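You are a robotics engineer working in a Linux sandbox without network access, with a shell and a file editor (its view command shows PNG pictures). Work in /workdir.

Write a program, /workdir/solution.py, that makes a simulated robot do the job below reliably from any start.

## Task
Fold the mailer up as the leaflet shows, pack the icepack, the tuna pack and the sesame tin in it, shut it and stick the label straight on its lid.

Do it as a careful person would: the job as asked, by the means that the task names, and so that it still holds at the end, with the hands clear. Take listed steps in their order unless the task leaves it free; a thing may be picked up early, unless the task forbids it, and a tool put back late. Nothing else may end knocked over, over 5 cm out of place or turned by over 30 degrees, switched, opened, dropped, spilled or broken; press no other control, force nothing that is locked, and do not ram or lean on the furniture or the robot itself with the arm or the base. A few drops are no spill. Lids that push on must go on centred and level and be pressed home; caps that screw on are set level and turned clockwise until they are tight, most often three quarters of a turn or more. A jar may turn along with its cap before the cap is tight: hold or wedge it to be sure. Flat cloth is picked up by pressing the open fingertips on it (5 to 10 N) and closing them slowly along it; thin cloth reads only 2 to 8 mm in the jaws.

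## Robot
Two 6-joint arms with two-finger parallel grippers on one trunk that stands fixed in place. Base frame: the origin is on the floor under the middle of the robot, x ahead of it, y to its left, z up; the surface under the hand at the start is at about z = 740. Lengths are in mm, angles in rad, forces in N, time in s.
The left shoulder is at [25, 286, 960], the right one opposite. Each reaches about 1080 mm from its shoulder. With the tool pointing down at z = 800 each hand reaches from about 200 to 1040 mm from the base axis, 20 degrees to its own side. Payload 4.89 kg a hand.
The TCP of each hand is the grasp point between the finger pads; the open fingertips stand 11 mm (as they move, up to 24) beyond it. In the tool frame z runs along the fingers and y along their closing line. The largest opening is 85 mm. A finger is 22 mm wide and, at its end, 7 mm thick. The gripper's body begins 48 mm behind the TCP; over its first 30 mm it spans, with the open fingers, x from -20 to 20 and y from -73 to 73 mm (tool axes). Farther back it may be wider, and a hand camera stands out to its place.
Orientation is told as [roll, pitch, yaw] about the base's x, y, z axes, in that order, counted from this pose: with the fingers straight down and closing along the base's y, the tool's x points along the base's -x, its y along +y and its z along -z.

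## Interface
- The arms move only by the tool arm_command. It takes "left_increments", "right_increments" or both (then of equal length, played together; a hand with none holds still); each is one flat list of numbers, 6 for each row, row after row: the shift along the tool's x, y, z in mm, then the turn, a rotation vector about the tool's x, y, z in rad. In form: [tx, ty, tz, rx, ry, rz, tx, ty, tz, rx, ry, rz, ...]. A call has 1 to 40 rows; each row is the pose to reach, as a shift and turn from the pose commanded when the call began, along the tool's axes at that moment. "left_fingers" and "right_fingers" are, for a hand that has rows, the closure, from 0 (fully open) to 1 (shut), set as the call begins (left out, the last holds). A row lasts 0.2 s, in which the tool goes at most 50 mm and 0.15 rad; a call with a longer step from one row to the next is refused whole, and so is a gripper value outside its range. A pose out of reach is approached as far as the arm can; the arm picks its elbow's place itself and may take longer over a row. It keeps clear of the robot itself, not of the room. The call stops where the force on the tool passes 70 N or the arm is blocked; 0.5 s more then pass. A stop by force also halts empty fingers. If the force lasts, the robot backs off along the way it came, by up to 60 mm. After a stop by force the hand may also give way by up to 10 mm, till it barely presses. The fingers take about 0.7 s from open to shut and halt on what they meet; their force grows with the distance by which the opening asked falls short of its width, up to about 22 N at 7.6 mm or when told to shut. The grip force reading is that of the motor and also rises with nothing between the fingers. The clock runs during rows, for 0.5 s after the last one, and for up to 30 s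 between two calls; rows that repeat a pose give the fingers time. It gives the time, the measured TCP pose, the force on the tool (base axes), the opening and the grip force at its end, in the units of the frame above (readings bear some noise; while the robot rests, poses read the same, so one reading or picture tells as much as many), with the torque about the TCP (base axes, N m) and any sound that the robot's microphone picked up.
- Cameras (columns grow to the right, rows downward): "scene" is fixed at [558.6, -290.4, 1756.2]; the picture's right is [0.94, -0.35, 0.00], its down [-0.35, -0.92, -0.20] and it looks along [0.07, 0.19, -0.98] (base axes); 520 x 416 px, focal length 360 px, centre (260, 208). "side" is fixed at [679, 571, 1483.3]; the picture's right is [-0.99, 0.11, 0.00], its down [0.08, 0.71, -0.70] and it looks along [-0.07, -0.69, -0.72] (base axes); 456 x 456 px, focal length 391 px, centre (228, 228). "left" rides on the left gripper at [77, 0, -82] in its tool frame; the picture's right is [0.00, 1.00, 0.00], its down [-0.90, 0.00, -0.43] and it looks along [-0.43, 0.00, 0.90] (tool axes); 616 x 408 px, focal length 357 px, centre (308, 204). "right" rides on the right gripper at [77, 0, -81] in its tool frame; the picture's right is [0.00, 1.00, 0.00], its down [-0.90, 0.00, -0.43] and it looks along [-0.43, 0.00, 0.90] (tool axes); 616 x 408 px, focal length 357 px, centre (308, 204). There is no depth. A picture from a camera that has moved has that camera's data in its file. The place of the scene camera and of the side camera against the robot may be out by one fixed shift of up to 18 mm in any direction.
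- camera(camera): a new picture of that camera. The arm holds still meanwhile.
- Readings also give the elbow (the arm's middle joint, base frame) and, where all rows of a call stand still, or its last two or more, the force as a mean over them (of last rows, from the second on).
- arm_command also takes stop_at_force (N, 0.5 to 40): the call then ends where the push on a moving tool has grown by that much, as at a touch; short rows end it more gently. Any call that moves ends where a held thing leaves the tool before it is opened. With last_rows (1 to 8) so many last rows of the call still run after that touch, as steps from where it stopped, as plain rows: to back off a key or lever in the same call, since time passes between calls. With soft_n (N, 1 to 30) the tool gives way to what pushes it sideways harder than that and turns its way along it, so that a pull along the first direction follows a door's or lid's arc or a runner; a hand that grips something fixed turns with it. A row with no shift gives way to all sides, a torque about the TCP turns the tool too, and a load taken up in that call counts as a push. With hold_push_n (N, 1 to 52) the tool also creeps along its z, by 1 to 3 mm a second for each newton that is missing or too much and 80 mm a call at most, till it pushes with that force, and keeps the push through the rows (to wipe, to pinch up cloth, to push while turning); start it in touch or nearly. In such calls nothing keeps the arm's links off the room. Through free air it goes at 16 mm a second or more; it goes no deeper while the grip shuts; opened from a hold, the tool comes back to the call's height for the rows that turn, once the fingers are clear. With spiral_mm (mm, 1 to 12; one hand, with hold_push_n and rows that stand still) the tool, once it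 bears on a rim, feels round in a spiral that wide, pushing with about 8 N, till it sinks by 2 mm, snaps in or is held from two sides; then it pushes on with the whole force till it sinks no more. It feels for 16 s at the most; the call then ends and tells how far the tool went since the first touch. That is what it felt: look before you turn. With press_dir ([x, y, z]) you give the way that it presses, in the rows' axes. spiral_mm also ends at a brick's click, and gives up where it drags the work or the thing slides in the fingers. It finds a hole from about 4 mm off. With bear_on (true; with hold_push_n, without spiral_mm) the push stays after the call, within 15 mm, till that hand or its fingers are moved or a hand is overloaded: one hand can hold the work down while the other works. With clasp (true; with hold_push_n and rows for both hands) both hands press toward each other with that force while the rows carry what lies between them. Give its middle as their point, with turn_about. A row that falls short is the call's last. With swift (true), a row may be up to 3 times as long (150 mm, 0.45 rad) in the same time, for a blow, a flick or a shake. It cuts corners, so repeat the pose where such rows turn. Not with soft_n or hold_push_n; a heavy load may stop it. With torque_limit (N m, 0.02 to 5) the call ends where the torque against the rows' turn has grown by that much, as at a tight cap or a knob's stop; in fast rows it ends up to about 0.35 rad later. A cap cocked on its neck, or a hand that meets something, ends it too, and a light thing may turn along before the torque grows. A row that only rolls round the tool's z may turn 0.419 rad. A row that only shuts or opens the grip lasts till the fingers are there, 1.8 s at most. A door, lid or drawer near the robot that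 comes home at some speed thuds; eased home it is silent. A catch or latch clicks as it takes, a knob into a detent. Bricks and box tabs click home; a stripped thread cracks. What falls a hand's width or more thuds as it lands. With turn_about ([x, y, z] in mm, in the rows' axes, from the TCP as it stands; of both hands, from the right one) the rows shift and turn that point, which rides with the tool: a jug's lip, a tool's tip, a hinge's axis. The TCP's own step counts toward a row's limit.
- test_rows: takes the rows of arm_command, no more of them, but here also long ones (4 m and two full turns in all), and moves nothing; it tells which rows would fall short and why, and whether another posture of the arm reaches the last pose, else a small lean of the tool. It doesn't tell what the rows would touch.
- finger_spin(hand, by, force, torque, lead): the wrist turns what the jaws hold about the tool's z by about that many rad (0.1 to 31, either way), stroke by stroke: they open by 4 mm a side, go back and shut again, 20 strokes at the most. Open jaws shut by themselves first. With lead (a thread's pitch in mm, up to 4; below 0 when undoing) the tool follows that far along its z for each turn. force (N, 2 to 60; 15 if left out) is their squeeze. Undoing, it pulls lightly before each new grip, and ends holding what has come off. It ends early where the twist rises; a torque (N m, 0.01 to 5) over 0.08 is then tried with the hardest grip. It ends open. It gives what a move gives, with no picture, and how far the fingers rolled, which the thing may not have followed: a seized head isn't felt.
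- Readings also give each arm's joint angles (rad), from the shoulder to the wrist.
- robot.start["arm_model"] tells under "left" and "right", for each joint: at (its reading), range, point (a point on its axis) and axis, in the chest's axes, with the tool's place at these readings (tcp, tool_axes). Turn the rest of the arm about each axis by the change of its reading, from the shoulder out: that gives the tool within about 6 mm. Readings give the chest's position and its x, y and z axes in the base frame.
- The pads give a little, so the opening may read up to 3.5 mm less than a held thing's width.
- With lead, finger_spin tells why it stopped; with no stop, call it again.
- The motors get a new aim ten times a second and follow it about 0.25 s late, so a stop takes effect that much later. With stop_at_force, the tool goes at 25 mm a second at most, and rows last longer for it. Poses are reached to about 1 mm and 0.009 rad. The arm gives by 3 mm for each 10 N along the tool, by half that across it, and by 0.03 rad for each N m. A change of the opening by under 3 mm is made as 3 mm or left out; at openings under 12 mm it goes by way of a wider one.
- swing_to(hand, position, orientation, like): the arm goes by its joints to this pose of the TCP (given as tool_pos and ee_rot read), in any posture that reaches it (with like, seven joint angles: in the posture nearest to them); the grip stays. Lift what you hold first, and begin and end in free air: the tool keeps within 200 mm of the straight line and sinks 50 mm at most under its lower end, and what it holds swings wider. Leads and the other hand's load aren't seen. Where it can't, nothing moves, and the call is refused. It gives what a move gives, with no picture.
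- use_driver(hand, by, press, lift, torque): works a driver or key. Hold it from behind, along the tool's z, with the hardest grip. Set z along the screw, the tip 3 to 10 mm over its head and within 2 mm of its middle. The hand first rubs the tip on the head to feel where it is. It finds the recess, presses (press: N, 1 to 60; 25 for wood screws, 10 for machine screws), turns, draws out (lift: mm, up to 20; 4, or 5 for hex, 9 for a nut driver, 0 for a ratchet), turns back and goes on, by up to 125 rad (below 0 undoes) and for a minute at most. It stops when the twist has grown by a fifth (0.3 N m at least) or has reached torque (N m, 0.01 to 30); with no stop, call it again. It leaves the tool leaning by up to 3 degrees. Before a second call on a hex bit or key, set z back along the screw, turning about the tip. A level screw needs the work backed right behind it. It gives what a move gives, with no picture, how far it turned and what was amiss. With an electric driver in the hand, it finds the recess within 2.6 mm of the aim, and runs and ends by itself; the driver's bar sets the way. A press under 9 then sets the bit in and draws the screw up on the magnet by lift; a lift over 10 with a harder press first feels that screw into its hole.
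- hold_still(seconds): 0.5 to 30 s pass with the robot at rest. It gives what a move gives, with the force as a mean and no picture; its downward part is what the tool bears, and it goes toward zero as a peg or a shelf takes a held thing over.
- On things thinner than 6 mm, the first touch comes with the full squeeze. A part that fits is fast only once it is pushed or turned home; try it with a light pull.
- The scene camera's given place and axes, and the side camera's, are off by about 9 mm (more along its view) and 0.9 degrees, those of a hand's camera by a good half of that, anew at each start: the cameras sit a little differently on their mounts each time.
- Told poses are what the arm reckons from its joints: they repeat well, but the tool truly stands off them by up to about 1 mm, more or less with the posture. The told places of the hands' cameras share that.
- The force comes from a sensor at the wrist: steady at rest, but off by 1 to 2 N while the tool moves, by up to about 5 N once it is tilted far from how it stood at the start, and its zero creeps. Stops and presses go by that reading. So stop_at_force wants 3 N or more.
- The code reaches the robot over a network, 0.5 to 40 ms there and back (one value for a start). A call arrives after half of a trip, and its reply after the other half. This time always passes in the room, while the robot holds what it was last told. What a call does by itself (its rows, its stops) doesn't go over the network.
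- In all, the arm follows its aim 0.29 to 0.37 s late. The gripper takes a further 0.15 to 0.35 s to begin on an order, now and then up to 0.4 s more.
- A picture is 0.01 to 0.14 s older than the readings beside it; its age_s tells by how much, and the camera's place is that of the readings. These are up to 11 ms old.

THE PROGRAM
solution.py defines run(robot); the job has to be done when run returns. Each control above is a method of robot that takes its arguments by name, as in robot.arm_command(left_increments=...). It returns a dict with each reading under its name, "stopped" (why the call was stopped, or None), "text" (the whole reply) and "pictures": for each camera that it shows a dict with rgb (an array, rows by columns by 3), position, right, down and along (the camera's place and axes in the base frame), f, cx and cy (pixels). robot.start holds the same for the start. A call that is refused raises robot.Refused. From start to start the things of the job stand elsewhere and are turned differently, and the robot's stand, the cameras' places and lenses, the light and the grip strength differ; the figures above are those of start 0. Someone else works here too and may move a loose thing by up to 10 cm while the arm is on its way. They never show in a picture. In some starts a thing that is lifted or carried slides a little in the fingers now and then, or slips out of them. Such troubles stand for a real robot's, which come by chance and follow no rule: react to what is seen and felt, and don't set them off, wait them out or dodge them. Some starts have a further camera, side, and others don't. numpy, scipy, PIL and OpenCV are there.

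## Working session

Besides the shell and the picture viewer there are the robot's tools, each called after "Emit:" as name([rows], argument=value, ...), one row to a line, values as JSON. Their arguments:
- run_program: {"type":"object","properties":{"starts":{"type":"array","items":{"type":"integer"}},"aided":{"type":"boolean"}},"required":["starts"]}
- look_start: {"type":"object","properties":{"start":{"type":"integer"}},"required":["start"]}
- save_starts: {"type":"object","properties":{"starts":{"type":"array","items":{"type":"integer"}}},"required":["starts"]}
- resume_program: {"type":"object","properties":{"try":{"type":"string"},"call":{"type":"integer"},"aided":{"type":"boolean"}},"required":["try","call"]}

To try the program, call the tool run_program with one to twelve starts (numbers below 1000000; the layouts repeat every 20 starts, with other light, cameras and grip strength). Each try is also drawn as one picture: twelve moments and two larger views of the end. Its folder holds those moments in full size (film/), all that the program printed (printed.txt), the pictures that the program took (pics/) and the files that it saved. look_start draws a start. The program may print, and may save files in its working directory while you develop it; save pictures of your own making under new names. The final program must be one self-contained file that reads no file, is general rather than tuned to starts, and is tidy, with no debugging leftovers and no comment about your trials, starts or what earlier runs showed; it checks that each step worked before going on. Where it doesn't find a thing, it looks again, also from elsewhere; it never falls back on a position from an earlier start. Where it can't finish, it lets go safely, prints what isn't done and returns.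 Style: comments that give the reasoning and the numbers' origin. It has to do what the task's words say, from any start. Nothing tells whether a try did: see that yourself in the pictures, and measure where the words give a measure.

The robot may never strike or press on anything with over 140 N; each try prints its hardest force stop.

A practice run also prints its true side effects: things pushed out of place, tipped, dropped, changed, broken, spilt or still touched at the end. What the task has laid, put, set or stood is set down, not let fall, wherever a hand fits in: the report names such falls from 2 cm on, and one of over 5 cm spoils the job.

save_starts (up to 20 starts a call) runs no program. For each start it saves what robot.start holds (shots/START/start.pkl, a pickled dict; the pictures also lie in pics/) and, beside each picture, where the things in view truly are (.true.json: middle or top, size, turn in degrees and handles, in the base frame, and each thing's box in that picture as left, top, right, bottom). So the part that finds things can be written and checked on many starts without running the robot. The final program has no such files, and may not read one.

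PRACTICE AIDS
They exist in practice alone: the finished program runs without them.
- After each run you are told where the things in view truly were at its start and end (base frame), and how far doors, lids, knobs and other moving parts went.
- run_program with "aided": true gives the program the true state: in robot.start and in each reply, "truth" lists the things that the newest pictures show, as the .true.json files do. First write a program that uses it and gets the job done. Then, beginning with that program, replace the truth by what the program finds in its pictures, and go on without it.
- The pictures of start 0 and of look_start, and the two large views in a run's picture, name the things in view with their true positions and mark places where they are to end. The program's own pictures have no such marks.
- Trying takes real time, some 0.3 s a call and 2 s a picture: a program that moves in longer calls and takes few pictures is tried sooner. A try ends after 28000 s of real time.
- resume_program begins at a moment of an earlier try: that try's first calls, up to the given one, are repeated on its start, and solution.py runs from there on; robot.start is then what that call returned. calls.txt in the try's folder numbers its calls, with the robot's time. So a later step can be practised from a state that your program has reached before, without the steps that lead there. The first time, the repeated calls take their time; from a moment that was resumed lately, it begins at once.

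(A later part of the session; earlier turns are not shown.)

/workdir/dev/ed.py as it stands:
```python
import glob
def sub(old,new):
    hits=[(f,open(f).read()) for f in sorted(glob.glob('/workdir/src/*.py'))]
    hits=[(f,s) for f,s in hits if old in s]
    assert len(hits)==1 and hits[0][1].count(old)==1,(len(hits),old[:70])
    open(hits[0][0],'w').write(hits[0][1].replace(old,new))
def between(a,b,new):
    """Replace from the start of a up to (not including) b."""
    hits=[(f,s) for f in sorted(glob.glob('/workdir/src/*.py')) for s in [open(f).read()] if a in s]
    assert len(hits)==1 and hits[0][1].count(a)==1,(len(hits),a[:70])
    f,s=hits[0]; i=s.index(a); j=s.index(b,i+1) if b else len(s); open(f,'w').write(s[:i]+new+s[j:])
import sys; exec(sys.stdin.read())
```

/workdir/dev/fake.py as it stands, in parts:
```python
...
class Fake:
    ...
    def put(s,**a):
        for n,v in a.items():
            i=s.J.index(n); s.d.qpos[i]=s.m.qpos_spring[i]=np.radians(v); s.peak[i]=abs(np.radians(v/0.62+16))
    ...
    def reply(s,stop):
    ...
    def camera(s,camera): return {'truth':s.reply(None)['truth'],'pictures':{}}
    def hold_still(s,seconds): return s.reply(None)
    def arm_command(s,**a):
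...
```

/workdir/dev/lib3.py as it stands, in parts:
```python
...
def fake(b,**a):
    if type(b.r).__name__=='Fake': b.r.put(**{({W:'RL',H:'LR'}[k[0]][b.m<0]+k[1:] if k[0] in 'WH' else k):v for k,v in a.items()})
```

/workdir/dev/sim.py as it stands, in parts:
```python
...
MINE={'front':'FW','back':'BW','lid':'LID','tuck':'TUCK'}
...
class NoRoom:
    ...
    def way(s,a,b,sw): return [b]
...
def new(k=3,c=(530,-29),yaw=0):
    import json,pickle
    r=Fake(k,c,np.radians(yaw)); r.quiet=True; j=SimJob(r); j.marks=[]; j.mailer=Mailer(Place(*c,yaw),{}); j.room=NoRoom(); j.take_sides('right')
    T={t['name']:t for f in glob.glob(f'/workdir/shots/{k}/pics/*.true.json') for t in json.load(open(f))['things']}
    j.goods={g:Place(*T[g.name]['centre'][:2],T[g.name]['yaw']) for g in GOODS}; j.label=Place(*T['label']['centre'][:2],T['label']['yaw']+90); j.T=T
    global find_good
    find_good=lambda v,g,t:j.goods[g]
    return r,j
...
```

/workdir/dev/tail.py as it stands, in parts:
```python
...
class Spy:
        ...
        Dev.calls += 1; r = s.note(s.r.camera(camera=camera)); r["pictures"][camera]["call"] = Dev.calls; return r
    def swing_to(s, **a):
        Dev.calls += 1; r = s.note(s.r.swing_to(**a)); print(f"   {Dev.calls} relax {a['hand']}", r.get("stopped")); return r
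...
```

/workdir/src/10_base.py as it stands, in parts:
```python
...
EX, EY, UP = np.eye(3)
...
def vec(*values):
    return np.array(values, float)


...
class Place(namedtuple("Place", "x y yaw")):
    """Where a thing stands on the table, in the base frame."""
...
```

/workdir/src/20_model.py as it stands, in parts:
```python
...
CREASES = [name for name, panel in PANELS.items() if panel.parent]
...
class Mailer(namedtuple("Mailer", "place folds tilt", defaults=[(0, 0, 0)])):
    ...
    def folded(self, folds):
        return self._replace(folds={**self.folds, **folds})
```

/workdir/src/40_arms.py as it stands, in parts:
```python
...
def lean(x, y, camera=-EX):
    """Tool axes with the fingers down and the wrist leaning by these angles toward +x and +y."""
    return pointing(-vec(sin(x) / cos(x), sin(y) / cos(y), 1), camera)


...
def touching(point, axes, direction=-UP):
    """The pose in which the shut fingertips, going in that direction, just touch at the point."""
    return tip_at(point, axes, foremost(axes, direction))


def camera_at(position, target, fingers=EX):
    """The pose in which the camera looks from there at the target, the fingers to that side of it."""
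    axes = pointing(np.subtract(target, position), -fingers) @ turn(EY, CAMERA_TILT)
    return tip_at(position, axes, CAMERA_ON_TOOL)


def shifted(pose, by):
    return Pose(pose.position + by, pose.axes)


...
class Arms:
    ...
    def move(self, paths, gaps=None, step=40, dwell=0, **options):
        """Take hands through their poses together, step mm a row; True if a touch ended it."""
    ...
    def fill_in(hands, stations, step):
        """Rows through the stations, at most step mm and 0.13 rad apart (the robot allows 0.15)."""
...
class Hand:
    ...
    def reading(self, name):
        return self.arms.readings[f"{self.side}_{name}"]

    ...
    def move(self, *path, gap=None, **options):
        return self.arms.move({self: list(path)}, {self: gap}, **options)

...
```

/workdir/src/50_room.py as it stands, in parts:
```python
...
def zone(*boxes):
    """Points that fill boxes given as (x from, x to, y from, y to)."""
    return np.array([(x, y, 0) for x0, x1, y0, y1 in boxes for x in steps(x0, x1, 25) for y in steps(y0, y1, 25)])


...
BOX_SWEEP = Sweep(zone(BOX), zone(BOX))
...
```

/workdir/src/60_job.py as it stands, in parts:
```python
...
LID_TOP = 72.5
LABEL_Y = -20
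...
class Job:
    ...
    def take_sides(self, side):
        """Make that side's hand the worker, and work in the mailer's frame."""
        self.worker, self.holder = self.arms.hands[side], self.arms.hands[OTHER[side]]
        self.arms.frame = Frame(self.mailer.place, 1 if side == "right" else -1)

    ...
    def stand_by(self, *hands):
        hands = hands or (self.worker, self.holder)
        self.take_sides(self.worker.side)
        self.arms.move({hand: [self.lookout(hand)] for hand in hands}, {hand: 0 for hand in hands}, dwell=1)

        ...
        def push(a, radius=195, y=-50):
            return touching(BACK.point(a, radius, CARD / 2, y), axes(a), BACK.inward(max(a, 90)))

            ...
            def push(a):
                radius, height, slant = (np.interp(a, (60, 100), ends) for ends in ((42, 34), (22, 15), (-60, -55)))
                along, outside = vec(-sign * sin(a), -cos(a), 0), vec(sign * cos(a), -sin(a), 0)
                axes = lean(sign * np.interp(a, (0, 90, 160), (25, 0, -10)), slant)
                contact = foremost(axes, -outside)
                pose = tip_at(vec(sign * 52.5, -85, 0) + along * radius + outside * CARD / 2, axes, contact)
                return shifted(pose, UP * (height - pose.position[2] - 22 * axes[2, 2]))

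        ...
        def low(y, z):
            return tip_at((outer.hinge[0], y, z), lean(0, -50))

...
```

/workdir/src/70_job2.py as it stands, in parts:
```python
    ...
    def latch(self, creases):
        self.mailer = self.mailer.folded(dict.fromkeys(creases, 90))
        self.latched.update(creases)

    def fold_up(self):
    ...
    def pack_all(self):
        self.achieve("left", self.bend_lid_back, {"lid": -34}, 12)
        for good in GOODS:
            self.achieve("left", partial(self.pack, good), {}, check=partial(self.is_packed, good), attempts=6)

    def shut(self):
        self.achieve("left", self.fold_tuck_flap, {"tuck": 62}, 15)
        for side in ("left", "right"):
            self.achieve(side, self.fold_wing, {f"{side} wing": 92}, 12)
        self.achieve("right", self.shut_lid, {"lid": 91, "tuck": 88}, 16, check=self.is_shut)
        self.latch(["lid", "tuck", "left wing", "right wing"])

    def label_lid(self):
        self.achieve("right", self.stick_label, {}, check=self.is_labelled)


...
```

```bash
cd /workdir && python3 dev/ed.py <<'EOF'
sub('''        rows = self.fill_in(hands, stations + stations[-1:] * dwell, step)
''','''        for hand, end in zip(hands, stations[-1]):
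            # A guessed command may be askew by 0.009 rad, which adds up to several mm on a long way.
            if hand.guessed and not hand.loaded and np.linalg.norm(end.position - hand.commanded.position) > 120:
                hand.relax()
        rows = self.fill_in(hands, stations + stations[-1:] * dwell, step)
''')
sub('''                hand.commanded = hand.measured
        return''','''                hand.guess_command()
        return''')
sub('''        self.commanded, self.loaded = self.measured, False
        self.mount = np.zeros(6)''','''        self.commanded, self.guessed, self.loaded = self.measured, True, False
        self.mount = np.zeros(6)''')
sub('''            self.commanded, self.loaded = self.measured, pushing or load > 6
''','''            self.guess_command()
            self.loaded = pushing or load > 6
''')
between('    def relax(self):','    def move(self, *path','''    def guess_command(self):
        self.commanded, self.guessed = self.measured, True

    def relax(self):
        """Make the measured pose the commanded one, whatever that had become; this ends any push."""
        with suppress(self.arms.robot.Refused):
            self.arms.readings = self.arms.robot.swing_to(
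                hand=self.side, position=self.reading("tool_pos"), orientation=self.reading("ee_rot"),
                like=self.reading("joint angles"))
''')
sub('''        with suppress(self.arms.robot.Refused):
            self.arms.readings = self.arms.robot.swing_to(
                hand=self.side, position=self.reading("tool_pos"), orientation=self.reading("ee_rot"),
                like=self.reading("joint angles"))
''','''        self.guess_command()
        with suppress(self.arms.robot.Refused):
            self.arms.readings = self.arms.robot.swing_to(
                hand=self.side, position=self.reading("tool_pos"), orientation=self.reading("ee_rot"),
                like=self.reading("joint angles"))
            self.guessed = self.loaded = False

''')
sub('''            with suppress(Setback, self.arms.robot.Refused):
                hand.relax()''','''            with suppress(Setback):
                hand.relax()''')
sub('''        merit = clearance.clip(max=30) - 0.1 * abs(x - nearest) - 0.04 * abs(y) - 0.5 * abs(yaw) - 1000 * ~workable
        stay = workable[0] and (clearance[0] > 14 or merit[0] > merit.max() - 6)
        return now if stay else places[merit.argmax()], merit.max()
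''','''        merit = clearance.clip(max=22) - 0.1 * abs(x - nearest) - 0.05 * abs(y) - 0.5 * abs(yaw) - 1000 * ~workable
        # Staying where it is saves a move.
        merit[0] += 8
        return places[merit.argmax()], merit.max()
''')
sub('''        x, y, yaw = np.array(places).T
        clearance = np.min''','''        x, y, yaw = np.array(places).T
        clearance = np.min''')
sub("camera_at((-10, -20, 330), (0, 0, 20), EY)","camera_at((-20, -50, 300), (0, -15, 20), EY)")
EOF
python3 - <<'EOF'
s=open('/workdir/dev/fake.py').read()
if 'def swing_to' not in s:
    s=s.replace("    def hold_still(s,seconds)","    Refused=KeyError\n    def swing_to(s,**a): return s.reply(None)\n    def hold_still(s,seconds)")
open('/workdir/dev/fake.py','w').write(s)
EOF
cat > tmp/full.py <<'EOF'
import sys
r,j=new(K,C[:2],C[2]); j.stand_by(); j.calibrate=None
for g in j.goods: j.goods[g]=Place(700,380,20)
j.label=Place(700,-420,0)
j.fold_up(); j.pack_all(); j.worker.move(camera_at((-20, -50, 300), (0, -15, 20), EY)); j.stand_by(); j.shut(); j.label_lid(); j.worker.move(camera_at((-30, LABEL_Y, 300), (0, LABEL_Y, LID_TOP))); j.stand_by()
EOF
run(){ (echo "K=3; C=($1)"; cat tmp/full.py) | python3 dev/sim.py 2>&1 | grep -i "REACH\|SING\|link\|arm>\|>base\|Error\|Setback" | cut -c1-140 | sed "s/^/[$1]/" ; }
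time ( (run 572,-220,5; run 640,-110,0; run 505,-220,-5; run 505,-220,5 ) > tmp/a.txt & (run 572,220,-5; run 640,110,0; run 505,220,5; run 505,220,-5) > tmp/b.txt; wait ); cat tmp/a.txt tmp/b.txt | sed -E 's/ [lr]\.(pad|backing)[^ ]*//g' | head -120
```

```text
[572,-220,5]   call 59 fold_ears:1191 r.link>Rbe:0.1
[572,-220,5]   call 60 fold_ears:1192 r.link>Rbe:0.1
[572,-220,5]   call 71 fold_ears:1189 l.link0>table:14.2
[572,-220,5]   call 72 fold_ears:1191 l.link0>table:13.7 l.link>Lbe:0.1
[572,-220,5]   call 73 fold_ears:1192 l.link>Lbe:0.1
[572,-220,5]   call 94 fold_side_wall:1262 r.link>Rfe:0.7
[572,-220,5]   call 95 fold_side_wall:1265 r.link>Rfe:0.3 r.link>Rbe:5.8 r.follower>Rbe:0.1 r.
[572,-220,5]   call 96 fold_side_wall:1266 r.link>Rfe:0.1 r.link>Rbe:0.0
[572,-220,5]   call 97 fold_side_wall:1269 r.link>Rbe:0.0
[572,-220,5]   call 98 fold_side_wall:1270
[572,-220,5]   call 99 fold_side_wall:1262 r.link>Rfe:0.2
[572,-220,5]   call 100 fold_side_wall:1265 r.link>Rfe:0.3 r.link>Rbe:5.8 r.follower>Rbe:0.1 r
[572,-220,5]   call 101 fold_side_wall:1266 r.link>Rfe:0.1 r.link>Rbe:0.0
[572,-220,5]   call 102 fold_side_wall:1269 r.link>Rbe:0.0
[572,-220,5]   call 103 fold_side_wall:1270
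[572,-220,5]   call 126 fold_side_wall:1262 l.link>Lfe:0.7
[572,-220,5]   call 127 fold_side_wall:1265 l.link>Lfe:0.3 l.link>Lbe:5.0
[572,-220,5]   call 128 fold_side_wall:1266 l.link>Lfe:0.1 l.link>Lbe:0.0
[572,-220,5]   call 129 fold_side_wall:1269 l.link>Lbe:0.4
[572,-220,5]   call 130 fold_side_wall:1270 l.link>Lbe:0.1
[572,-220,5]   call 131 fold_side_wall:1262 l.link>Lfe:0.2
[572,-220,5]   call 132 fold_side_wall:1265 l.link>Lfe:0.3 l.link>Lbe:5.0
[572,-220,5]   call 133 fold_side_wall:1266 l.link>Lfe:0.1 l.link>Lbe:0.0
[572,-220,5]   call 134 fold_side_wall:1269 l.link>Lbe:0.4
[572,-220,5]   call 135 fold_side_wall:1270 l.link>Lbe:0.1
[572,-220,5]   call 222 fold_tuck_flap:1392 l.link>TUCK:4.6 l.follower>TUCK:3.6
[572,-220,5]   call 243 fold_wing:1429 l.link>LID:0.3
[572,-220,5]   call 244 fold_wing:1429 l.link>LID:0.4
[572,-220,5]   call 246 fold_wing:1432 l.link>LID:0.6
[572,-220,5]   call 266 fold_wing:1429 r.link>LID:0.3
[572,-220,5]   call 267 fold_wing:1429 r.link>LID:0.4
[572,-220,5]   call 269 fold_wing:1432 r.link>LID:0.5
[572,-220,5]   call 280 shut_lid:1476 r.link>LID:0.4
[572,-220,5]   call 306 stick_label:1545 l.REACH:849.2 l.link0>table:183.6 l.link1>table:160.6 l.link2>table:57.4 l.link4>table:100.8
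[572,-220,5]   call 307 stick_label:1556 l.link0>table:183.6 l.link1>table:160.6 l.link2>table:53.7 l.link4>table:100.8
[572,-220,5]   call 308 stick_label:1557 l.link0>table:183.6 l.link1>table:160.6 l.link2>table:53.7 l.link4>table:100.8
[572,-220,5]   call 309 stick_label:1558 l.REACH:856.5 l.link0>table:183.6 l.link1>table:160.6 l.link2>table:64.7 l.link4>table:100.8
[572,-220,5]   call 310 stick_label:1560 l.REACH:866.7 l.link0>table:183.6 l.link1>table:160.6 l.link2>table:65.0 l.link4>table:100.8
[572,-220,5]   call 311 stick_label:1561 l.link0>table:183.6 l.link1>table:160.6 l.link2>table:61.3 l.link4>table:100.8
[572,-220,5]   call 312 stick_label:1562 l.link0>table:183.6 l.link1>table:160.6 l.link2>table:61.3 l.link4>table:100.8
[572,-220,5]   call 313 stick_label:1563 l.link0>table:183.6 l.link1>table:160.6 l.link2>table:61.3 l.link4>table:100.8
[572,-220,5]   call 314 lift_holder:976 l.REACH:863.3 l.link0>table:183.6 l.link1>table:160.6 l.link2>table:61.7 l.link4>table:100.8
[572,-220,5]   call 315 press_label:1580 l.REACH:948.6 l.link0>table:183.6 l.link1>table:160.6 l.link2>table:61.9 l.link4>table:100.8
[572,-220,5]   call 316 press_label:1580 l.REACH:850.6
[572,-220,5]   call 317 press_label:1580 l.REACH:847.8
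[572,-220,5]   call 318 press_label:1581 l.REACH:876.7
[572,-220,5]   call 319 stand_by:863 l.REACH:876.6
[572,-220,5]   call 321 stand_by:863 l.REACH:754.0
[640,-110,0]   call 59 fold_ears:1191 r.link>Rbe:0.1
[640,-110,0]   call 60 fold_ears:1192 r.link>Rbe:0.1
[640,-110,0]   call 72 fold_ears:1191 l.link>Lbe:0.1
[640,-110,0]   call 73 fold_ears:1192 l.link>Lbe:0.1
[640,-110,0]   call 94 fold_side_wall:1262 r.link>Rfe:0.7
[640,-110,0]   call 95 fold_side_wall:1265 r.link>Rfe:0.3 r.link>Rbe:5.8 r.follower>Rbe:0.1 r.
[640,-110,0]   call 96 fold_side_wall:1266 r.link>Rfe:0.1 r.link>Rbe:0.0
[640,-110,0]   call 97 fold_side_wall:1269 r.link>Rbe:0.0
[640,-110,0]   call 98 fold_side_wall:1270
[640,-110,0]   call 99 fold_side_wall:1262 r.link>Rfe:0.2
[640,-110,0]   call 100 fold_side_wall:1265 r.link>Rfe:0.3 r.link>Rbe:5.8 r.follower>Rbe:0.1 r
[640,-110,0]   call 101 fold_side_wall:1266 r.link>Rfe:0.1 r.link>Rbe:0.0
[640,-110,0]   call 102 fold_side_wall:1269 r.link>Rbe:0.0
[640,-110,0]   call 103 fold_side_wall:1270
[640,-110,0]   call 126 fold_side_wall:1262 l.link>Lfe:0.7
[640,-110,0]   call 127 fold_side_wall:1265 l.link>Lfe:0.3 l.link>Lbe:5.0
[640,-110,0]   call 128 fold_side_wall:1266 l.link>Lfe:0.1 l.link>Lbe:0.0
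[640,-110,0]   call 129 fold_side_wall:1269 l.link>Lbe:0.4
[640,-110,0]   call 130 fold_side_wall:1270 l.link>Lbe:0.1
[640,-110,0]   call 131 fold_side_wall:1262 l.link>Lfe:0.2
[640,-110,0]   call 132 fold_side_wall:1265 l.link>Lfe:0.3 l.link>Lbe:5.0
[640,-110,0]   call 133 fold_side_wall:1266 l.link>Lfe:0.1 l.link>Lbe:0.0
[640,-110,0]   call 134 fold_side_wall:1269 l.link>Lbe:0.4
[640,-110,0]   call 135 fold_side_wall:1270 l.link>Lbe:0.1
[640,-110,0]   call 222 fold_tuck_flap:1392 l.link>TUCK:4.1 l.follower>TUCK:3.2
[640,-110,0]   call 243 fold_wing:1429 l.link>LID:0.3
[640,-110,0]   call 244 fold_wing:1429 l.link>LID:0.4
[640,-110,0]   call 246 fold_wing:1432 l.link>LID:0.6
[640,-110,0]   call 266 fold_wing:1429 r.link>LID:0.3
[640,-110,0]   call 267 fold_wing:1429 r.link>LID:0.4
[640,-110,0]   call 269 fold_wing:1432 r.link>LID:0.5
[640,-110,0]   call 280 shut_lid:1476 r.link>LID:0.4
[640,-110,0]   call 306 stick_label:1545 l.REACH:831.4 l.link0>table:183.6 l.link1>table:160.6 l.link2>table:55.3 l.link4>table:100.8
[640,-110,0]   call 307 stick_label:1556 l.link0>table:183.6 l.link1>table:160.6 l.link2>table:54.3 l.link4>table:100.8
[640,-110,0]   call 308 stick_label:1557 l.link0>table:183.6 l.link1>table:160.6 l.link2>table:54.3 l.link4>table:100.8
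[640,-110,0]   call 309 stick_label:1558 l.REACH:839.6 l.link0>table:183.6 l.link1>table:160.6 l.link2>table:59.7 l.link4>table:100.8
[640,-110,0]   call 310 stick_label:1560 l.REACH:843.4 l.link0>table:183.6 l.link1>table:160.6 l.link2>table:60.1 l.link4>table:100.8
[640,-110,0]   call 311 stick_label:1561 l.link0>table:183.6 l.link1>table:160.6 l.link2>table:57.7 l.link4>table:100.
[640,-110,0]   call 312 stick_label:1562 l.link0>table:183.6 l.link1>table:160.6 l.link2>table:57.7 l.link4>table:100.8
[640,-110,0]   call 313 stick_label:1563 l.link0>table:183.6 l.link1>table:160.6 l.link2>table:57.7 l.link4>table:100.8
[640,-110,0]   call 314 lift_holder:976 l.REACH:841.3 l.link0>table:183.6 l.link1>table:160.6 l.link2>table:57.9 l.link4>table:100.8
[640,-110,0]   call 315 press_label:1580 l.REACH:933.5 l.link0>table:183.6 l.link1>table:160.6 l.link2>table:58.0 l.link4>table:100.8
[640,-110,0]   call 316 press_label:1580 l.REACH:841.3
[640,-110,0]   call 317 press_label:1580 l.REACH:837.8
[640,-110,0]   call 318 press_label:1581 l.REACH:869.7
[640,-110,0]   call 319 stand_by:863 l.REACH:886.7
[640,-110,0]   call 321 stand_by:863 l.REACH:833.3
[505,-220,-5]   call 59 fold_ears:1191 r.link>Rbe:0.1
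[505,-220,-5]   call 60 fold_ears:1192 r.link>Rbe:0.1
[505,-220,-5]   call 71 fold_ears:1189 l.link0>table:6.2
[505,-220,-5]   call 72 fold_ears:1191 l.link0>table:5.2 l.link>Lbe:0.1
[505,-220,-5]   call 73 fold_ears:1192 l.link>Lbe:0.1
[505,-220,-5]   call 94 fold_side_wall:1262 r.link>Rfe:0.7
[505,-220,-5]   call 95 fold_side_wall:1265 r.link>Rfe:0.3 r.link>Rbe:5.8 r.follower>Rbe:0.1 r.
[505,-220,-5]   call 96 fold_side_wall:1266 r.link>Rfe:0.1 r.link>Rbe:0.0
[505,-220,-5]   call 97 fold_side_wall:1269 r.link>Rbe:0.0
[505,-220,-5]   call 98 fold_side_wall:1270
[505,-220,-5]   call 99 fold_side_wall:1262 r.link>Rfe:0.2
[505,-220,-5]   call 100 fold_side_wall:1265 r.link>Rfe:0.3 r.link>Rbe:5.8 r.follower>Rbe:0.1 r
[505,-220,-5]   call 101 fold_side_wall:1266 r.link>Rfe:0.1 r.link>Rbe:0.0
[505,-220,-5]   call 102 fold_side_wall:1269 r.link>Rbe:0.0
[505,-220,-5]   call 103 fold_side_wall:1270
[505,-220,-5]   call 126 fold_side_wall:1262 l.link>Lfe:0.7
[505,-220,-5]   call 127 fold_side_wall:1265 l.link>Lfe:0.3 l.link>Lbe:5.0
[505,-220,-5]   call 128 fold_side_wall:1266 l.link>Lfe:0.1 l.link>Lbe:0.0
[505,-220,-5]   call 129 fold_side_wall:1269 l.link>Lbe:0.4
[505,-220,-5]   call 130 fold_side_wall:1270 l.link>Lbe:0.1
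[505,-220,-5]   call 131 fold_side_wall:1262 l.link>Lfe:0.2
[505,-220,-5]   call 132 fold_side_wall:1265 l.link>Lfe:0.3 l.link>Lbe:5.0
[505,-220,-5]   call 133 fold_side_wall:1266 l.link>Lfe:0.1 l.link>Lbe:0.0
[505,-220,-5]   call 134 fold_side_wall:1269 l.link>Lbe:0.4
[505,-220,-5]   call 135 fold_side_wall:1270 l.link>Lbe:0.1
real	3m21.927s
user	6m35.487s
sys	0m0.331s
```

```bash
cd /workdir; cat tmp/a.txt tmp/b.txt | grep "REACH\|SING\|link[0-9]\|arm>\|>base\|Error\|Setback" | sed -E 's/ [lr]\.(pad|backing|link>|follower)[^ ]*//g' | awk '{k=$1 $4; sub(/:.*/,"",k); if(c[k]++<2) print}' | cut -c1-130 | head -60
```

```text
[572,-220,5]   call 71 fold_ears:1189 l.link0>table:14.2
[572,-220,5]   call 72 fold_ears:1191 l.link0>table:13.7
[572,-220,5]   call 95 fold_side_wall:1265 r.
[572,-220,5]   call 96 fold_side_wall:1266
[572,-220,5]   call 306 stick_label:1545 l.REACH:849.2 l.link0>table:183.6 l.link1>table:160.6 l.link2>table:57.4 l.link4>table:10
[572,-220,5]   call 307 stick_label:1556 l.link0>table:183.6 l.link1>table:160.6 l.link2>table:53.7 l.link4>table:100.8
[572,-220,5]   call 314 lift_holder:976 l.REACH:863.3 l.link0>table:183.6 l.link1>table:160.6 l.link2>table:61.7 l.link4>table:100
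[572,-220,5]   call 315 press_label:1580 l.REACH:948.6 l.link0>table:183.6 l.link1>table:160.6 l.link2>table:61.9 l.link4>table:10
[572,-220,5]   call 316 press_label:1580 l.REACH:850.6
[572,-220,5]   call 319 stand_by:863 l.REACH:876.6
[572,-220,5]   call 321 stand_by:863 l.REACH:754.0
[640,-110,0]   call 95 fold_side_wall:1265 r.
[640,-110,0]   call 96 fold_side_wall:1266
[640,-110,0]   call 306 stick_label:1545 l.REACH:831.4 l.link0>table:183.6 l.link1>table:160.6 l.link2>table:55.3 l.link4>table:10
[640,-110,0]   call 307 stick_label:1556 l.link0>table:183.6 l.link1>table:160.6 l.link2>table:54.3 l.link4>table:100.8
[640,-110,0]   call 314 lift_holder:976 l.REACH:841.3 l.link0>table:183.6 l.link1>table:160.6 l.link2>table:57.9 l.link4>table:100
[640,-110,0]   call 315 press_label:1580 l.REACH:933.5 l.link0>table:183.6 l.link1>table:160.6 l.link2>table:58.0 l.link4>table:10
[640,-110,0]   call 316 press_label:1580 l.REACH:841.3
[640,-110,0]   call 319 stand_by:863 l.REACH:886.7
[640,-110,0]   call 321 stand_by:863 l.REACH:833.3
[505,-220,-5]   call 71 fold_ears:1189 l.link0>table:6.2
[505,-220,-5]   call 72 fold_ears:1191 l.link0>table:5.2
[505,-220,-5]   call 95 fold_side_wall:1265 r.
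[505,-220,-5]   call 96 fold_side_wall:1266
[505,-220,-5]   call 306 stick_label:1545 l.REACH:829.8 l.link0>table:183.6 l.link1>table:160.6 l.link2>table:55.2 l.link4>table:1
[505,-220,-5]   call 307 stick_label:1556 l.link0>table:183.6 l.link1>table:160.6 l.link2>table:53.7 l.link4>table:100.8
[505,-220,-5]   call 314 lift_holder:976 l.REACH:847.8 l.link0>table:183.6 l.link1>table:160.6 l.link2>table:59.6 l.link4>table:10
[505,-220,-5]   call 315 press_label:1580 l.REACH:937.0 l.link0>table:183.6 l.link1>table:160.6 l.link2>table:59.7 l.link4>table:1
[505,-220,-5]   call 316 press_label:1580 l.REACH:840.9
[505,-220,-5]   call 319 stand_by:863 l.REACH:876.6
[505,-220,-5]   call 321 stand_by:863 l.REACH:801.5
[505,-220,5]   call 41 fold_front_wall:1163 r.REACH:8.3
[505,-220,5]   call 71 fold_ears:1189 l.link0>table:16.0
[505,-220,5]   call 72 fold_ears:1191 l.link0>table:15.6
[505,-220,5]   call 95 fold_side_wall:1265 r.
[505,-220,5]   call 96 fold_side_wall:1266
[505,-220,5]   call 306 stick_label:1545 l.REACH:835.0 l.link0>table:183.6 l.link1>table:160.6 l.link2>table:56.5 l.link4>table:10
[505,-220,5]   call 307 stick_label:1556 l.link0>table:183.6 l.link1>table:160.6 l.link2>table:54.0 l.link4>table:100.8
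[505,-220,5]   call 314 lift_holder:976 l.REACH:859.8 l.link0>table:183.6 l.link1>table:160.6 l.link2>table:62.1 l.link4>table:100
[505,-220,5]   call 315 press_label:1580 l.REACH:943.6 l.link0>table:183.6 l.link1>table:160.6 l.link2>table:62.2 l.link4>table:10
[505,-220,5]   call 316 press_label:1580 l.REACH:841.8
[505,-220,5]   call 319 stand_by:863 l.REACH:870.7
[505,-220,5]   call 321 stand_by:863 l.REACH:736.2
[572,220,-5]   call 58 fold_ears:1189 r.link0>table:14.1
[572,220,-5]   call 59 fold_ears:1191 r.link0>table:13.6
[572,220,-5]   call 95 fold_side_wall:1265 r.
[572,220,-5]   call 96 fold_side_wall:1266
[640,110,0]   call 95 fold_side_wall:1265 r.
[640,110,0]   call 96 fold_side_wall:1266
[505,220,5]   call 58 fold_ears:1189 r.link0>table:6.1
[505,220,5]   call 59 fold_ears:1191 r.link0>table:5.1
[505,220,5]   call 95 fold_side_wall:1265 r.
[505,220,5]   call 96 fold_side_wall:1266
[505,220,-5]   call 58 fold_ears:1189 r.link0>table:16.0
[505,220,-5]   call 59 fold_ears:1191 r.link0>table:15.6
[505,220,-5]   call 95 fold_side_wall:1265 r.
[505,220,-5]   call 96 fold_side_wall:1266
```

```bash
cd /workdir && python3 dev/ed.py <<'EOF'
between('# What the card and the hands sweep','class Room:','''# What the card and the hands sweep in the mailer's frame, with the worker on the -y side: first
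# below the top of the tray's goods, then below the top of the feeder. Last, how far to either side
# of the robot the arms can do that work.
Sweep = namedtuple("Sweep", "low high aside", defaults=[170])
BLANK = zone((-122, 195, -136, 136), (-53, 53, -238, 238), (195, 286, -90, 90))
BOX, OPEN_LID, HOLDING_DOWN = (-53, 53, -90, 90), (-53, 190, -140, 140), (-110, 50, 150, 290)
WALL_SWEEP = Sweep(np.vstack([BLANK, zone((130, 260, -140, -50), (-30, 10, 150, 260))]),
                   zone((130, 320, -250, -50), HOLDING_DOWN))
EARS_SWEEP = Sweep(zone((-130, 130, -270, -85), (-53, 53, -238, 260)), zone((-220, 180, -320, 0), HOLDING_DOWN))
SIDE_WALL_SWEEP = Sweep(zone((-35, 20, -370, -238), (-53, 53, -238, 90)), zone((-110, 50, -400, -90)), 220)
PACKING_SWEEP = Sweep(zone(BOX, (-53, 150, -190, -90)), zone(OPEN_LID))
WING_SWEEP = Sweep(zone(BOX), zone(OPEN_LID, (25, 85, -335, -90)))


def mirrored(sweep, mirror):
    return sweep._replace(low=sweep.low * (1, mirror, 1), high=sweep.high * (1, mirror, 1))


''')
sub("zip((points.T for points in sweep), self.margins)","zip((sweep.low.T, sweep.high.T), self.margins)")
sub('''        nearest = max(self.edge + 70, 505)
''','''        nearest, aside = max(self.edge + 70, 505), min(sweep.aside for sweep in sweeps)
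''')
sub("np.arange(-220, 221, 10)","np.arange(-aside, aside + 1, 10)")
sub('''        workable = ((x > nearest - 12) & (abs(yaw) < 8) & (np.hypot(x + 100, abs(y) + 160) < 790)
                    & (abs(x - self.edge - 126) > 9))''','''        workable = ((x > nearest - 12) & (abs(y) < aside + 10) & (abs(yaw) < 8)
                    & (np.hypot(x + 100, abs(y) + 160) < 790) & (abs(x - self.edge - 126) > 9))''')
sub("self.room.way(start, end, BOX_SWEEP)","self.room.way(start, end, Sweep(zone(BOX), zone(BOX)))")
sub("camera_at((90, 20, 330), (0, LABEL_Y, 125), -EY)","camera_at((70, 80, 320), (0, LABEL_Y - 20, 125), -EY)")
EOF
cat > tmp/lab.py <<'EOF'
for C in CS:
    print(C); r,j=new(3,C[:2],C[2]); j.stand_by(); j.label=Place(700,-420,0)
    r.put(**{MINE[k]:90 for k in CREASES}); r.latch(*MINE.values()); j.mailer=j.mailer.folded(dict.fromkeys(CREASES,90))
    j.take_sides('left'); j.worker.move(camera_at((-20, -50, 300), (0, -15, 20), EY)); j.stand_by()
    j.label_lid(); j.worker.move(camera_at((-30, LABEL_Y, 300), (0, LABEL_Y, LID_TOP))); j.stand_by()
EOF
(echo "CS=[(572,-180,5),(640,-110,0),(505,-180,0),(615,-170,0),(640,110,0),(572,180,-5),(505,0,0)]"; cat tmp/lab.py) | python3 dev/sim.py 2>&1 | sed -E 's/ [lr]\.(pad|backing)[^ ]*//g' | grep -v "^   call [0-9]* [a-z_]*:[0-9]*$" | cut -c1-150 | head -40
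```

```text
(572, -180, 5)
== stick_label right
(640, -110, 0)
== stick_label right
   call 11 stick_label:1545 l.REACH:9.4
   call 14 stick_label:1558 l.REACH:191.3
(505, -180, 0)
== stick_label right
   call 18 stick_label:1563 r.REACH:26.5
(615, -170, 0)
== stick_label right
   call 11 stick_label:1545 l.REACH:891.6 l.link2>table:59.3 l.link3>table:34.9 l.link0>table:183.6 l.link1>table:160.6 l.link4>table:100.8
   call 12 stick_label:1556 l.link0>table:183.6 l.link1>table:160.6 l.link2>table:59.3 l.link4>table:100.8
   call 13 stick_label:1557 l.link0>table:183.6 l.link1>table:160.6 l.link2>table:59.3 l.link4>table:100.8
   call 14 stick_label:1558 l.REACH:883.4 l.link0>table:183.6 l.link1>table:160.6 l.link2>table:59.5 l.link4>table:100.8
   call 15 stick_label:1560 l.REACH:850.4 l.link0>table:183.6 l.link1>table:160.6 l.link2>table:59.5 l.link4>table:100.8
   call 16 stick_label:1561 l.link0>table:183.6 l.link1>table:160.6 l.link2>table:59.2 l.link4>table:100.8
   call 17 stick_label:1562 l.link0>table:183.6 l.link1>table:160.6 l.link2>table:59.2 l.link4>table:100.8
   call 18 stick_label:1563 l.link0>table:183.6 l.link1>table:160.6 l.link2>table:59.2 l.link4>table:100.8
   call 19 lift_holder:976 l.REACH:850.0 l.link0>table:183.6 l.link1>table:160.6 l.link2>table:59.2 l.link4>table:100.8
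   call 20 press_label:1580 l.REACH:940.5 l.link0>table:183.6 l.link1>table:160.6 l.link2>table:59.2 l.link4>table:100.8
   call 21 press_label:1580 l.REACH:847.3
   call 22 press_label:1580 l.REACH:843.9
   call 23 press_label:1581 l.REACH:873.9
   call 24 stand_by:863 l.REACH:882.3
   call 26 stand_by:863 l.REACH:796.7
(640, 110, 0)
== stick_label right
(572, 180, -5)
== stick_label right
(505, 0, 0)
== stick_label right
```

```bash
cd /workdir && python3 dev/ed.py <<'EOF'
sub("camera_at((70, 80, 320), (0, LABEL_Y - 20, 125), -EY)","camera_at((25, 80, 310), (5, LABEL_Y - 20, 125), -EY)")
sub('''        holder.move(*(touching((x, LABEL_Y, LID_TOP + z), lean(25, 0, EY)) for x, z in ((30, 68), (13, 11), (13, 1))),
                    step=20)''','''        holder.move(*(touching((x, LABEL_Y, LID_TOP + z), lean(25, 10, EY)) for x, z in ((30, 68), (13, 11), (13, 1))),
                    step=20)''')
sub("shifted(worker.aim, vec(-30, -100, 60))","shifted(worker.aim, vec(-15, -50, 70))")
EOF
(echo "CS=[(640,-110,0),(505,-180,0),(615,-170,0),(572,-180,-5),(505,0,0)]"; cat tmp/lab.py) | python3 dev/sim.py 2>&1 | sed -E 's/ [lr]\.(pad|backing)[^ ]*//g' | grep -v "^   call [0-9]* [a-z_]*:[0-9]*$" | cut -c1-150 | head -40
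```

```text
WARNING: Nan, Inf or huge value in QACC at DOF 3. The simulation is unstable. Time = 48.9600.

(640, -110, 0)
== stick_label right
(505, -180, 0)
== stick_label right
(615, -170, 0)
== stick_label right
   call 14 stick_label:1558 l.REACH:2.5
   call 20 press_label:1580 l.follower>LID:14.9 l.link>LID:15.8 l.link>Lwing:7.5 l.coupler>Lwing:1.3 l.coupler>TUCK:28.3 l.follower>Lwing:6.8 l.couple
   call 21 press_label:1580 l.follower>Rwing:11.9 l.coupler>Rwing:6.3 l.follower>TUCK:13.7 l.link>TUCK:21.5 l.coupler>TUCK:27.7 l.driver>LID:2.7 l.fol
   call 22 press_label:1580 l.body>TUCK:6.7 l.coupler>TUCK:23.5 l.driver>TUCK:9.7 l.link>TUCK:24.0 l.body>r.body.0:-0.0 l.body>r.small.1:-0.0 l.body>r
   call 23 press_label:1581 l.body>r.body.0:-0.0 l.body>r.small.1:-0.0 l.body>r.cam.2:-0.0 l.body>r.stalk.3:-0.0 l.body>r.follower.6:-0.0 l.body>r.lin
   call 24 stand_by:863 l.body>r.body.0:-0.0 l.body>r.small.1:-0.0 l.body>r.cam.2:-0.0 l.body>r.stalk.3:-0.0 l.body>r.follower.6:-0.0 l.body>r.link.7:
   call 25  l.body>r.body.0:-0.0 l.body>r.small.1:-0.0 l.body>r.cam.2:-0.0 l.body>r.stalk.3:-0.0 l.body>r.follower.6:-0.0 l.body>r.link.7:-0.0 l.body>


   call 26 stand_by:863 l.body>r.body.0:-0.0 l.body>r.small.1:-0.0 l.body>r.cam.2:-0.0 l.body>r.stalk.3:-0.0 l.body>r.follower.6:-0.0 l.body>r.link.7:
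(572, -180, -5)
== stick_label right
   call 19 lift_holder:976 l.link>LID:4.9 l.follower>LID:4.7 l.follower>TUCK:4.8 l.link>TUCK:6.5
   call 20 press_label:1580 l.follower>LID:5.1 l.link>LID:5.3 l.follower>TUCK:4.9 l.link>TUCK:6.5
   call 21 press_label:1580 l.follower>TUCK:4.1 l.link>TUCK:1.2 l.follower>LID:0.6 l.link>LID:0.3
   call 22 press_label:1580 l.follower>TUCK:3.7 l.link>TUCK:0.8 l.follower>LID:0.3 l.link>LID:0.1
   call 23 press_label:1581 l.follower>TUCK:4.4 l.link>TUCK:2.4 l.coupler>TUCK:5.0 l.body>r.body.0:-0.0 l.body>r.small.1:-0.0 l.body>r.cam.2:-0.0 l.bo
   call 24 stand_by:863 l.body>r.body.0:-0.0 l.body>r.small.1:-0.0 l.body>r.cam.2:-0.0 l.body>r.stalk.3:-0.0 l.body>r.follower.6:-0.0 l.body>r.link.7:
   call 25  l.body>r.body.0:-0.0 l.body>r.small.1:-0.0 l.body>r.cam.2:-0.0 l.body>r.stalk.3:-0.0 l.body>r.follower.6:-0.0 l.body>r.link.7:-0.0 l.body>
   call 26 stand_by:863 l.body>r.body.0:-0.0 l.body>r.small.1:-0.0 l.body>r.cam.2:-0.0 l.body>r.stalk.3:-0.0 l.body>r.follower.6:-0.0 l.body>r.link.7:
(505, 0, 0)
== stick_label right
   call 21 press_label:1580 l.link>Rwing:4.6 l.follower>LID:5.1 l.coupler>LID:4.1 l.follower>TUCK:8.0 l.link>LID:3.9 l.coupler>TUCK:4.8 l.coupler>Rwin
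```

```bash
cd /workdir && dev/build dev && wc -l src/* solution.py && python3 -c "import ast;ast.parse(open('solution.py').read())" && cat src/10_base.py src/20_model.py
```

```text
loads
    79 src/10_base.py
    91 src/20_model.py
   297 src/30_vision.py
   229 src/40_arms.py
    99 src/50_room.py
   497 src/60_job.py
   376 src/70_job2.py
  1784 solution.py
  3452 total
"""Fold a roll-end mailer from its flat blank, pack it, shut it and label it.

Lengths are in mm, angles in degrees and forces in N. Most poses are given in the mailer's
frame: the origin is on the table under the middle of its floor, x points toward the lid,
y to the left and z up. One hand works while the other holds the mailer. Every fold is
written for a worker on the -y side; the other side's fold is its mirror image.
"""
import re
from collections import namedtuple
from contextlib import suppress
from functools import partial
from itertools import product

import cv2
import numpy as np
from scipy.spatial.transform import Rotation

TABLE = 740.0
EX, EY, UP = np.eye(3)


class Setback(Exception):
    """A step did not have its effect."""


# ---------------------------------------------------------------- geometry

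def vec(*values):
    return np.array(values, float)


def unit(v):
    return np.asarray(v, float) / np.linalg.norm(v)


def sin(angle):
    return np.sin(np.radians(angle))


def cos(angle):
    return np.cos(np.radians(angle))


def turn(axis, angle):
    return Rotation.from_rotvec(np.radians(angle) * np.asarray(axis, float)).as_matrix()


def wrap(angle, period=360):
    return (angle + period / 2) % period - period / 2


def steps(first, last, size):
    """Values from first to last, both included, at most size apart."""
    return np.linspace(first, last, max(int(np.ceil(abs(last - first) / size)), 1) + 1)


class Place(namedtuple("Place", "x y yaw")):
    """Where a thing stands on the table, in the base frame."""

    @property
    def origin(self):
        return vec(self.x, self.y, TABLE)

    @property
    def axes(self):
        return turn(UP, self.yaw)

    def to_base(self, points):
        return np.asarray(points, float) @ self.axes.T + self.origin

    def from_base(self, points):
        return (np.asarray(points, float) - self.origin) @ self.axes

    def distance(self, other, radius=100):
        """About how far a point at that radius lies from its counterpart at the other place."""
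        swing = np.radians(abs(wrap(self.yaw - other.yaw))) * radius
        return np.hypot(self.x - other.x, self.y - other.y) + swing


# ---------------------------------------------------------------- the mailer

CARD = 3.0
Panel = namedtuple("Panel", "parent hinge axis outline")


def blank_panels():
    """The blank as measured from above: each panel's parent, crease and flat outline."""
    def both_halves(half):
        return half + [(x, -y) for x, y in reversed(half)]

    panels = {
        "floor": Panel(None, (0, 0), EX, both_halves([(-51.5, 88.5), (51.5, 88.5)])),
        "front": Panel("floor", (-51.5, 0), EY, both_halves([
            (-111, 0), (-112.5, 5.5), (-116.5, 9.5), (-122, 11), (-122, 85), (-51.5, 85)])),
        "back": Panel("floor", (51.5, 0), -EY, both_halves([(51.5, 85), (121.5, 85)])),
        "lid": Panel("back", (121.5, 0), -EY, both_halves([(121.5, 79), (221.5, 79)])),
        "tuck": Panel("lid", (221.5, 0), -EY, both_halves([
            (221.5, 73.3), (265, 73.3), (272.7, 71.5), (279, 67), (283.5, 60.7), (285.5, 53)])),
    }
    ear = [(55, 85), (120, 85), (118.6, 109.5), (104.2, 133.8), (58.5, 133.8), (55, 130)]
    beside = {
        "front ear": ("front", 85, [(-x, y) for x, y in ear]),
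        "back ear": ("back", 85, ear),
        "outer": ("floor", 88.5, [(-53.2, 88.5), (53.2, 88.5), (53.2, 159.5), (-53.2, 159.5)]),
        "top": ("{} outer", 158, [(-49.3, 158), (49.3, 158), (49.3, 165), (-49.3, 165)]),
        "inner": ("{} top", 165, [(-49.3, 165), (49.3, 165), (46.3, 234.5), (-46.3, 234.5)]),
        "wing": ("lid", 79, [(123, 79), (129.5, 97.5), (135.3, 108), (141, 116), (155, 130), (167, 139),
                             (194, 139), (215, 79)]),
    }
    for side, sign in (("left", 1), ("right", -1)):
        for name, (parent, y, outline) in beside.items():
            panels[f"{side} {name}"] = Panel(parent.format(side), (0, sign * y), sign * EX,
                                             [(x, sign * y) for x, y in outline])
    return panels


PANELS = blank_panels()
CREASES = [name for name, panel in PANELS.items() if panel.parent]


def panel_frames(folds):
    """For these crease angles, each panel's rotation and shift from its flat position."""
    frames = {"floor": (np.eye(3), np.zeros(3))}
    for name in CREASES:
        panel = PANELS[name]
        axes, shift = frames[panel.parent]
        hinge, fold = vec(*panel.hinge, CARD / 2), turn(panel.axis, folds.get(name, 0))
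        frames[name] = axes @ fold, shift + axes @ (hinge - fold @ hinge)
    return frames


def rim_points(outline, spacing):
    """Points along an outline, clear of its corners, and the outward normal at each."""
    corners = np.array(outline, float)
    sense = np.sign(cv2.contourArea(corners.astype(np.float32), oriented=True))
    points, normals = [], []
    for a, b in zip(corners, np.roll(corners, -1, axis=0)):
        count = int(np.linalg.norm(b - a) / spacing)
        for i in range(count):
            points.append((*(a + (b - a) * (i + 0.5) / count), 0))
            normals.append(sense * np.cross((*unit(b - a), 0), UP))
    return np.reshape(points, (-1, 3)), np.reshape(normals, (-1, 3))


def face_points(outline, spacing):
    """A grid of points inside an outline."""
    corners = np.array(outline, np.float32)
    (x0, y0), (x1, y1) = corners.min(0) + 3, corners.max(0) - 3
    return np.array([(x, y, CARD / 2) for x in steps(x0, x1, spacing) for y in steps(y0, y1, spacing)
                     if cv2.pointPolygonTest(corners, (float(x), float(y)), False) > 0])


RIMS = {name: rim_points(panel.outline, 7) for name, panel in PANELS.items()}
FACES = {name: face_points(panel.outline, 25) for name, panel in PANELS.items()}


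class Mailer(namedtuple("Mailer", "place folds tilt", defaults=[(0, 0, 0)])):
    """The mailer's place, its crease angles, and the rise, roll and pitch of its floor."""

    def frames(self):
        """Each panel's rotation and shift from the flat blank's coordinates to the base frame."""
        rise, roll, pitch = self.tilt
        axes = self.place.axes @ turn(EX, roll) @ turn(EY, pitch)
        origin = self.place.origin + UP * rise
        return {name: (axes @ a, origin + axes @ t) for name, (a, t) in panel_frames(self.folds).items()}

    def folded(self, folds):
        return self._replace(folds={**self.folds, **folds})
```

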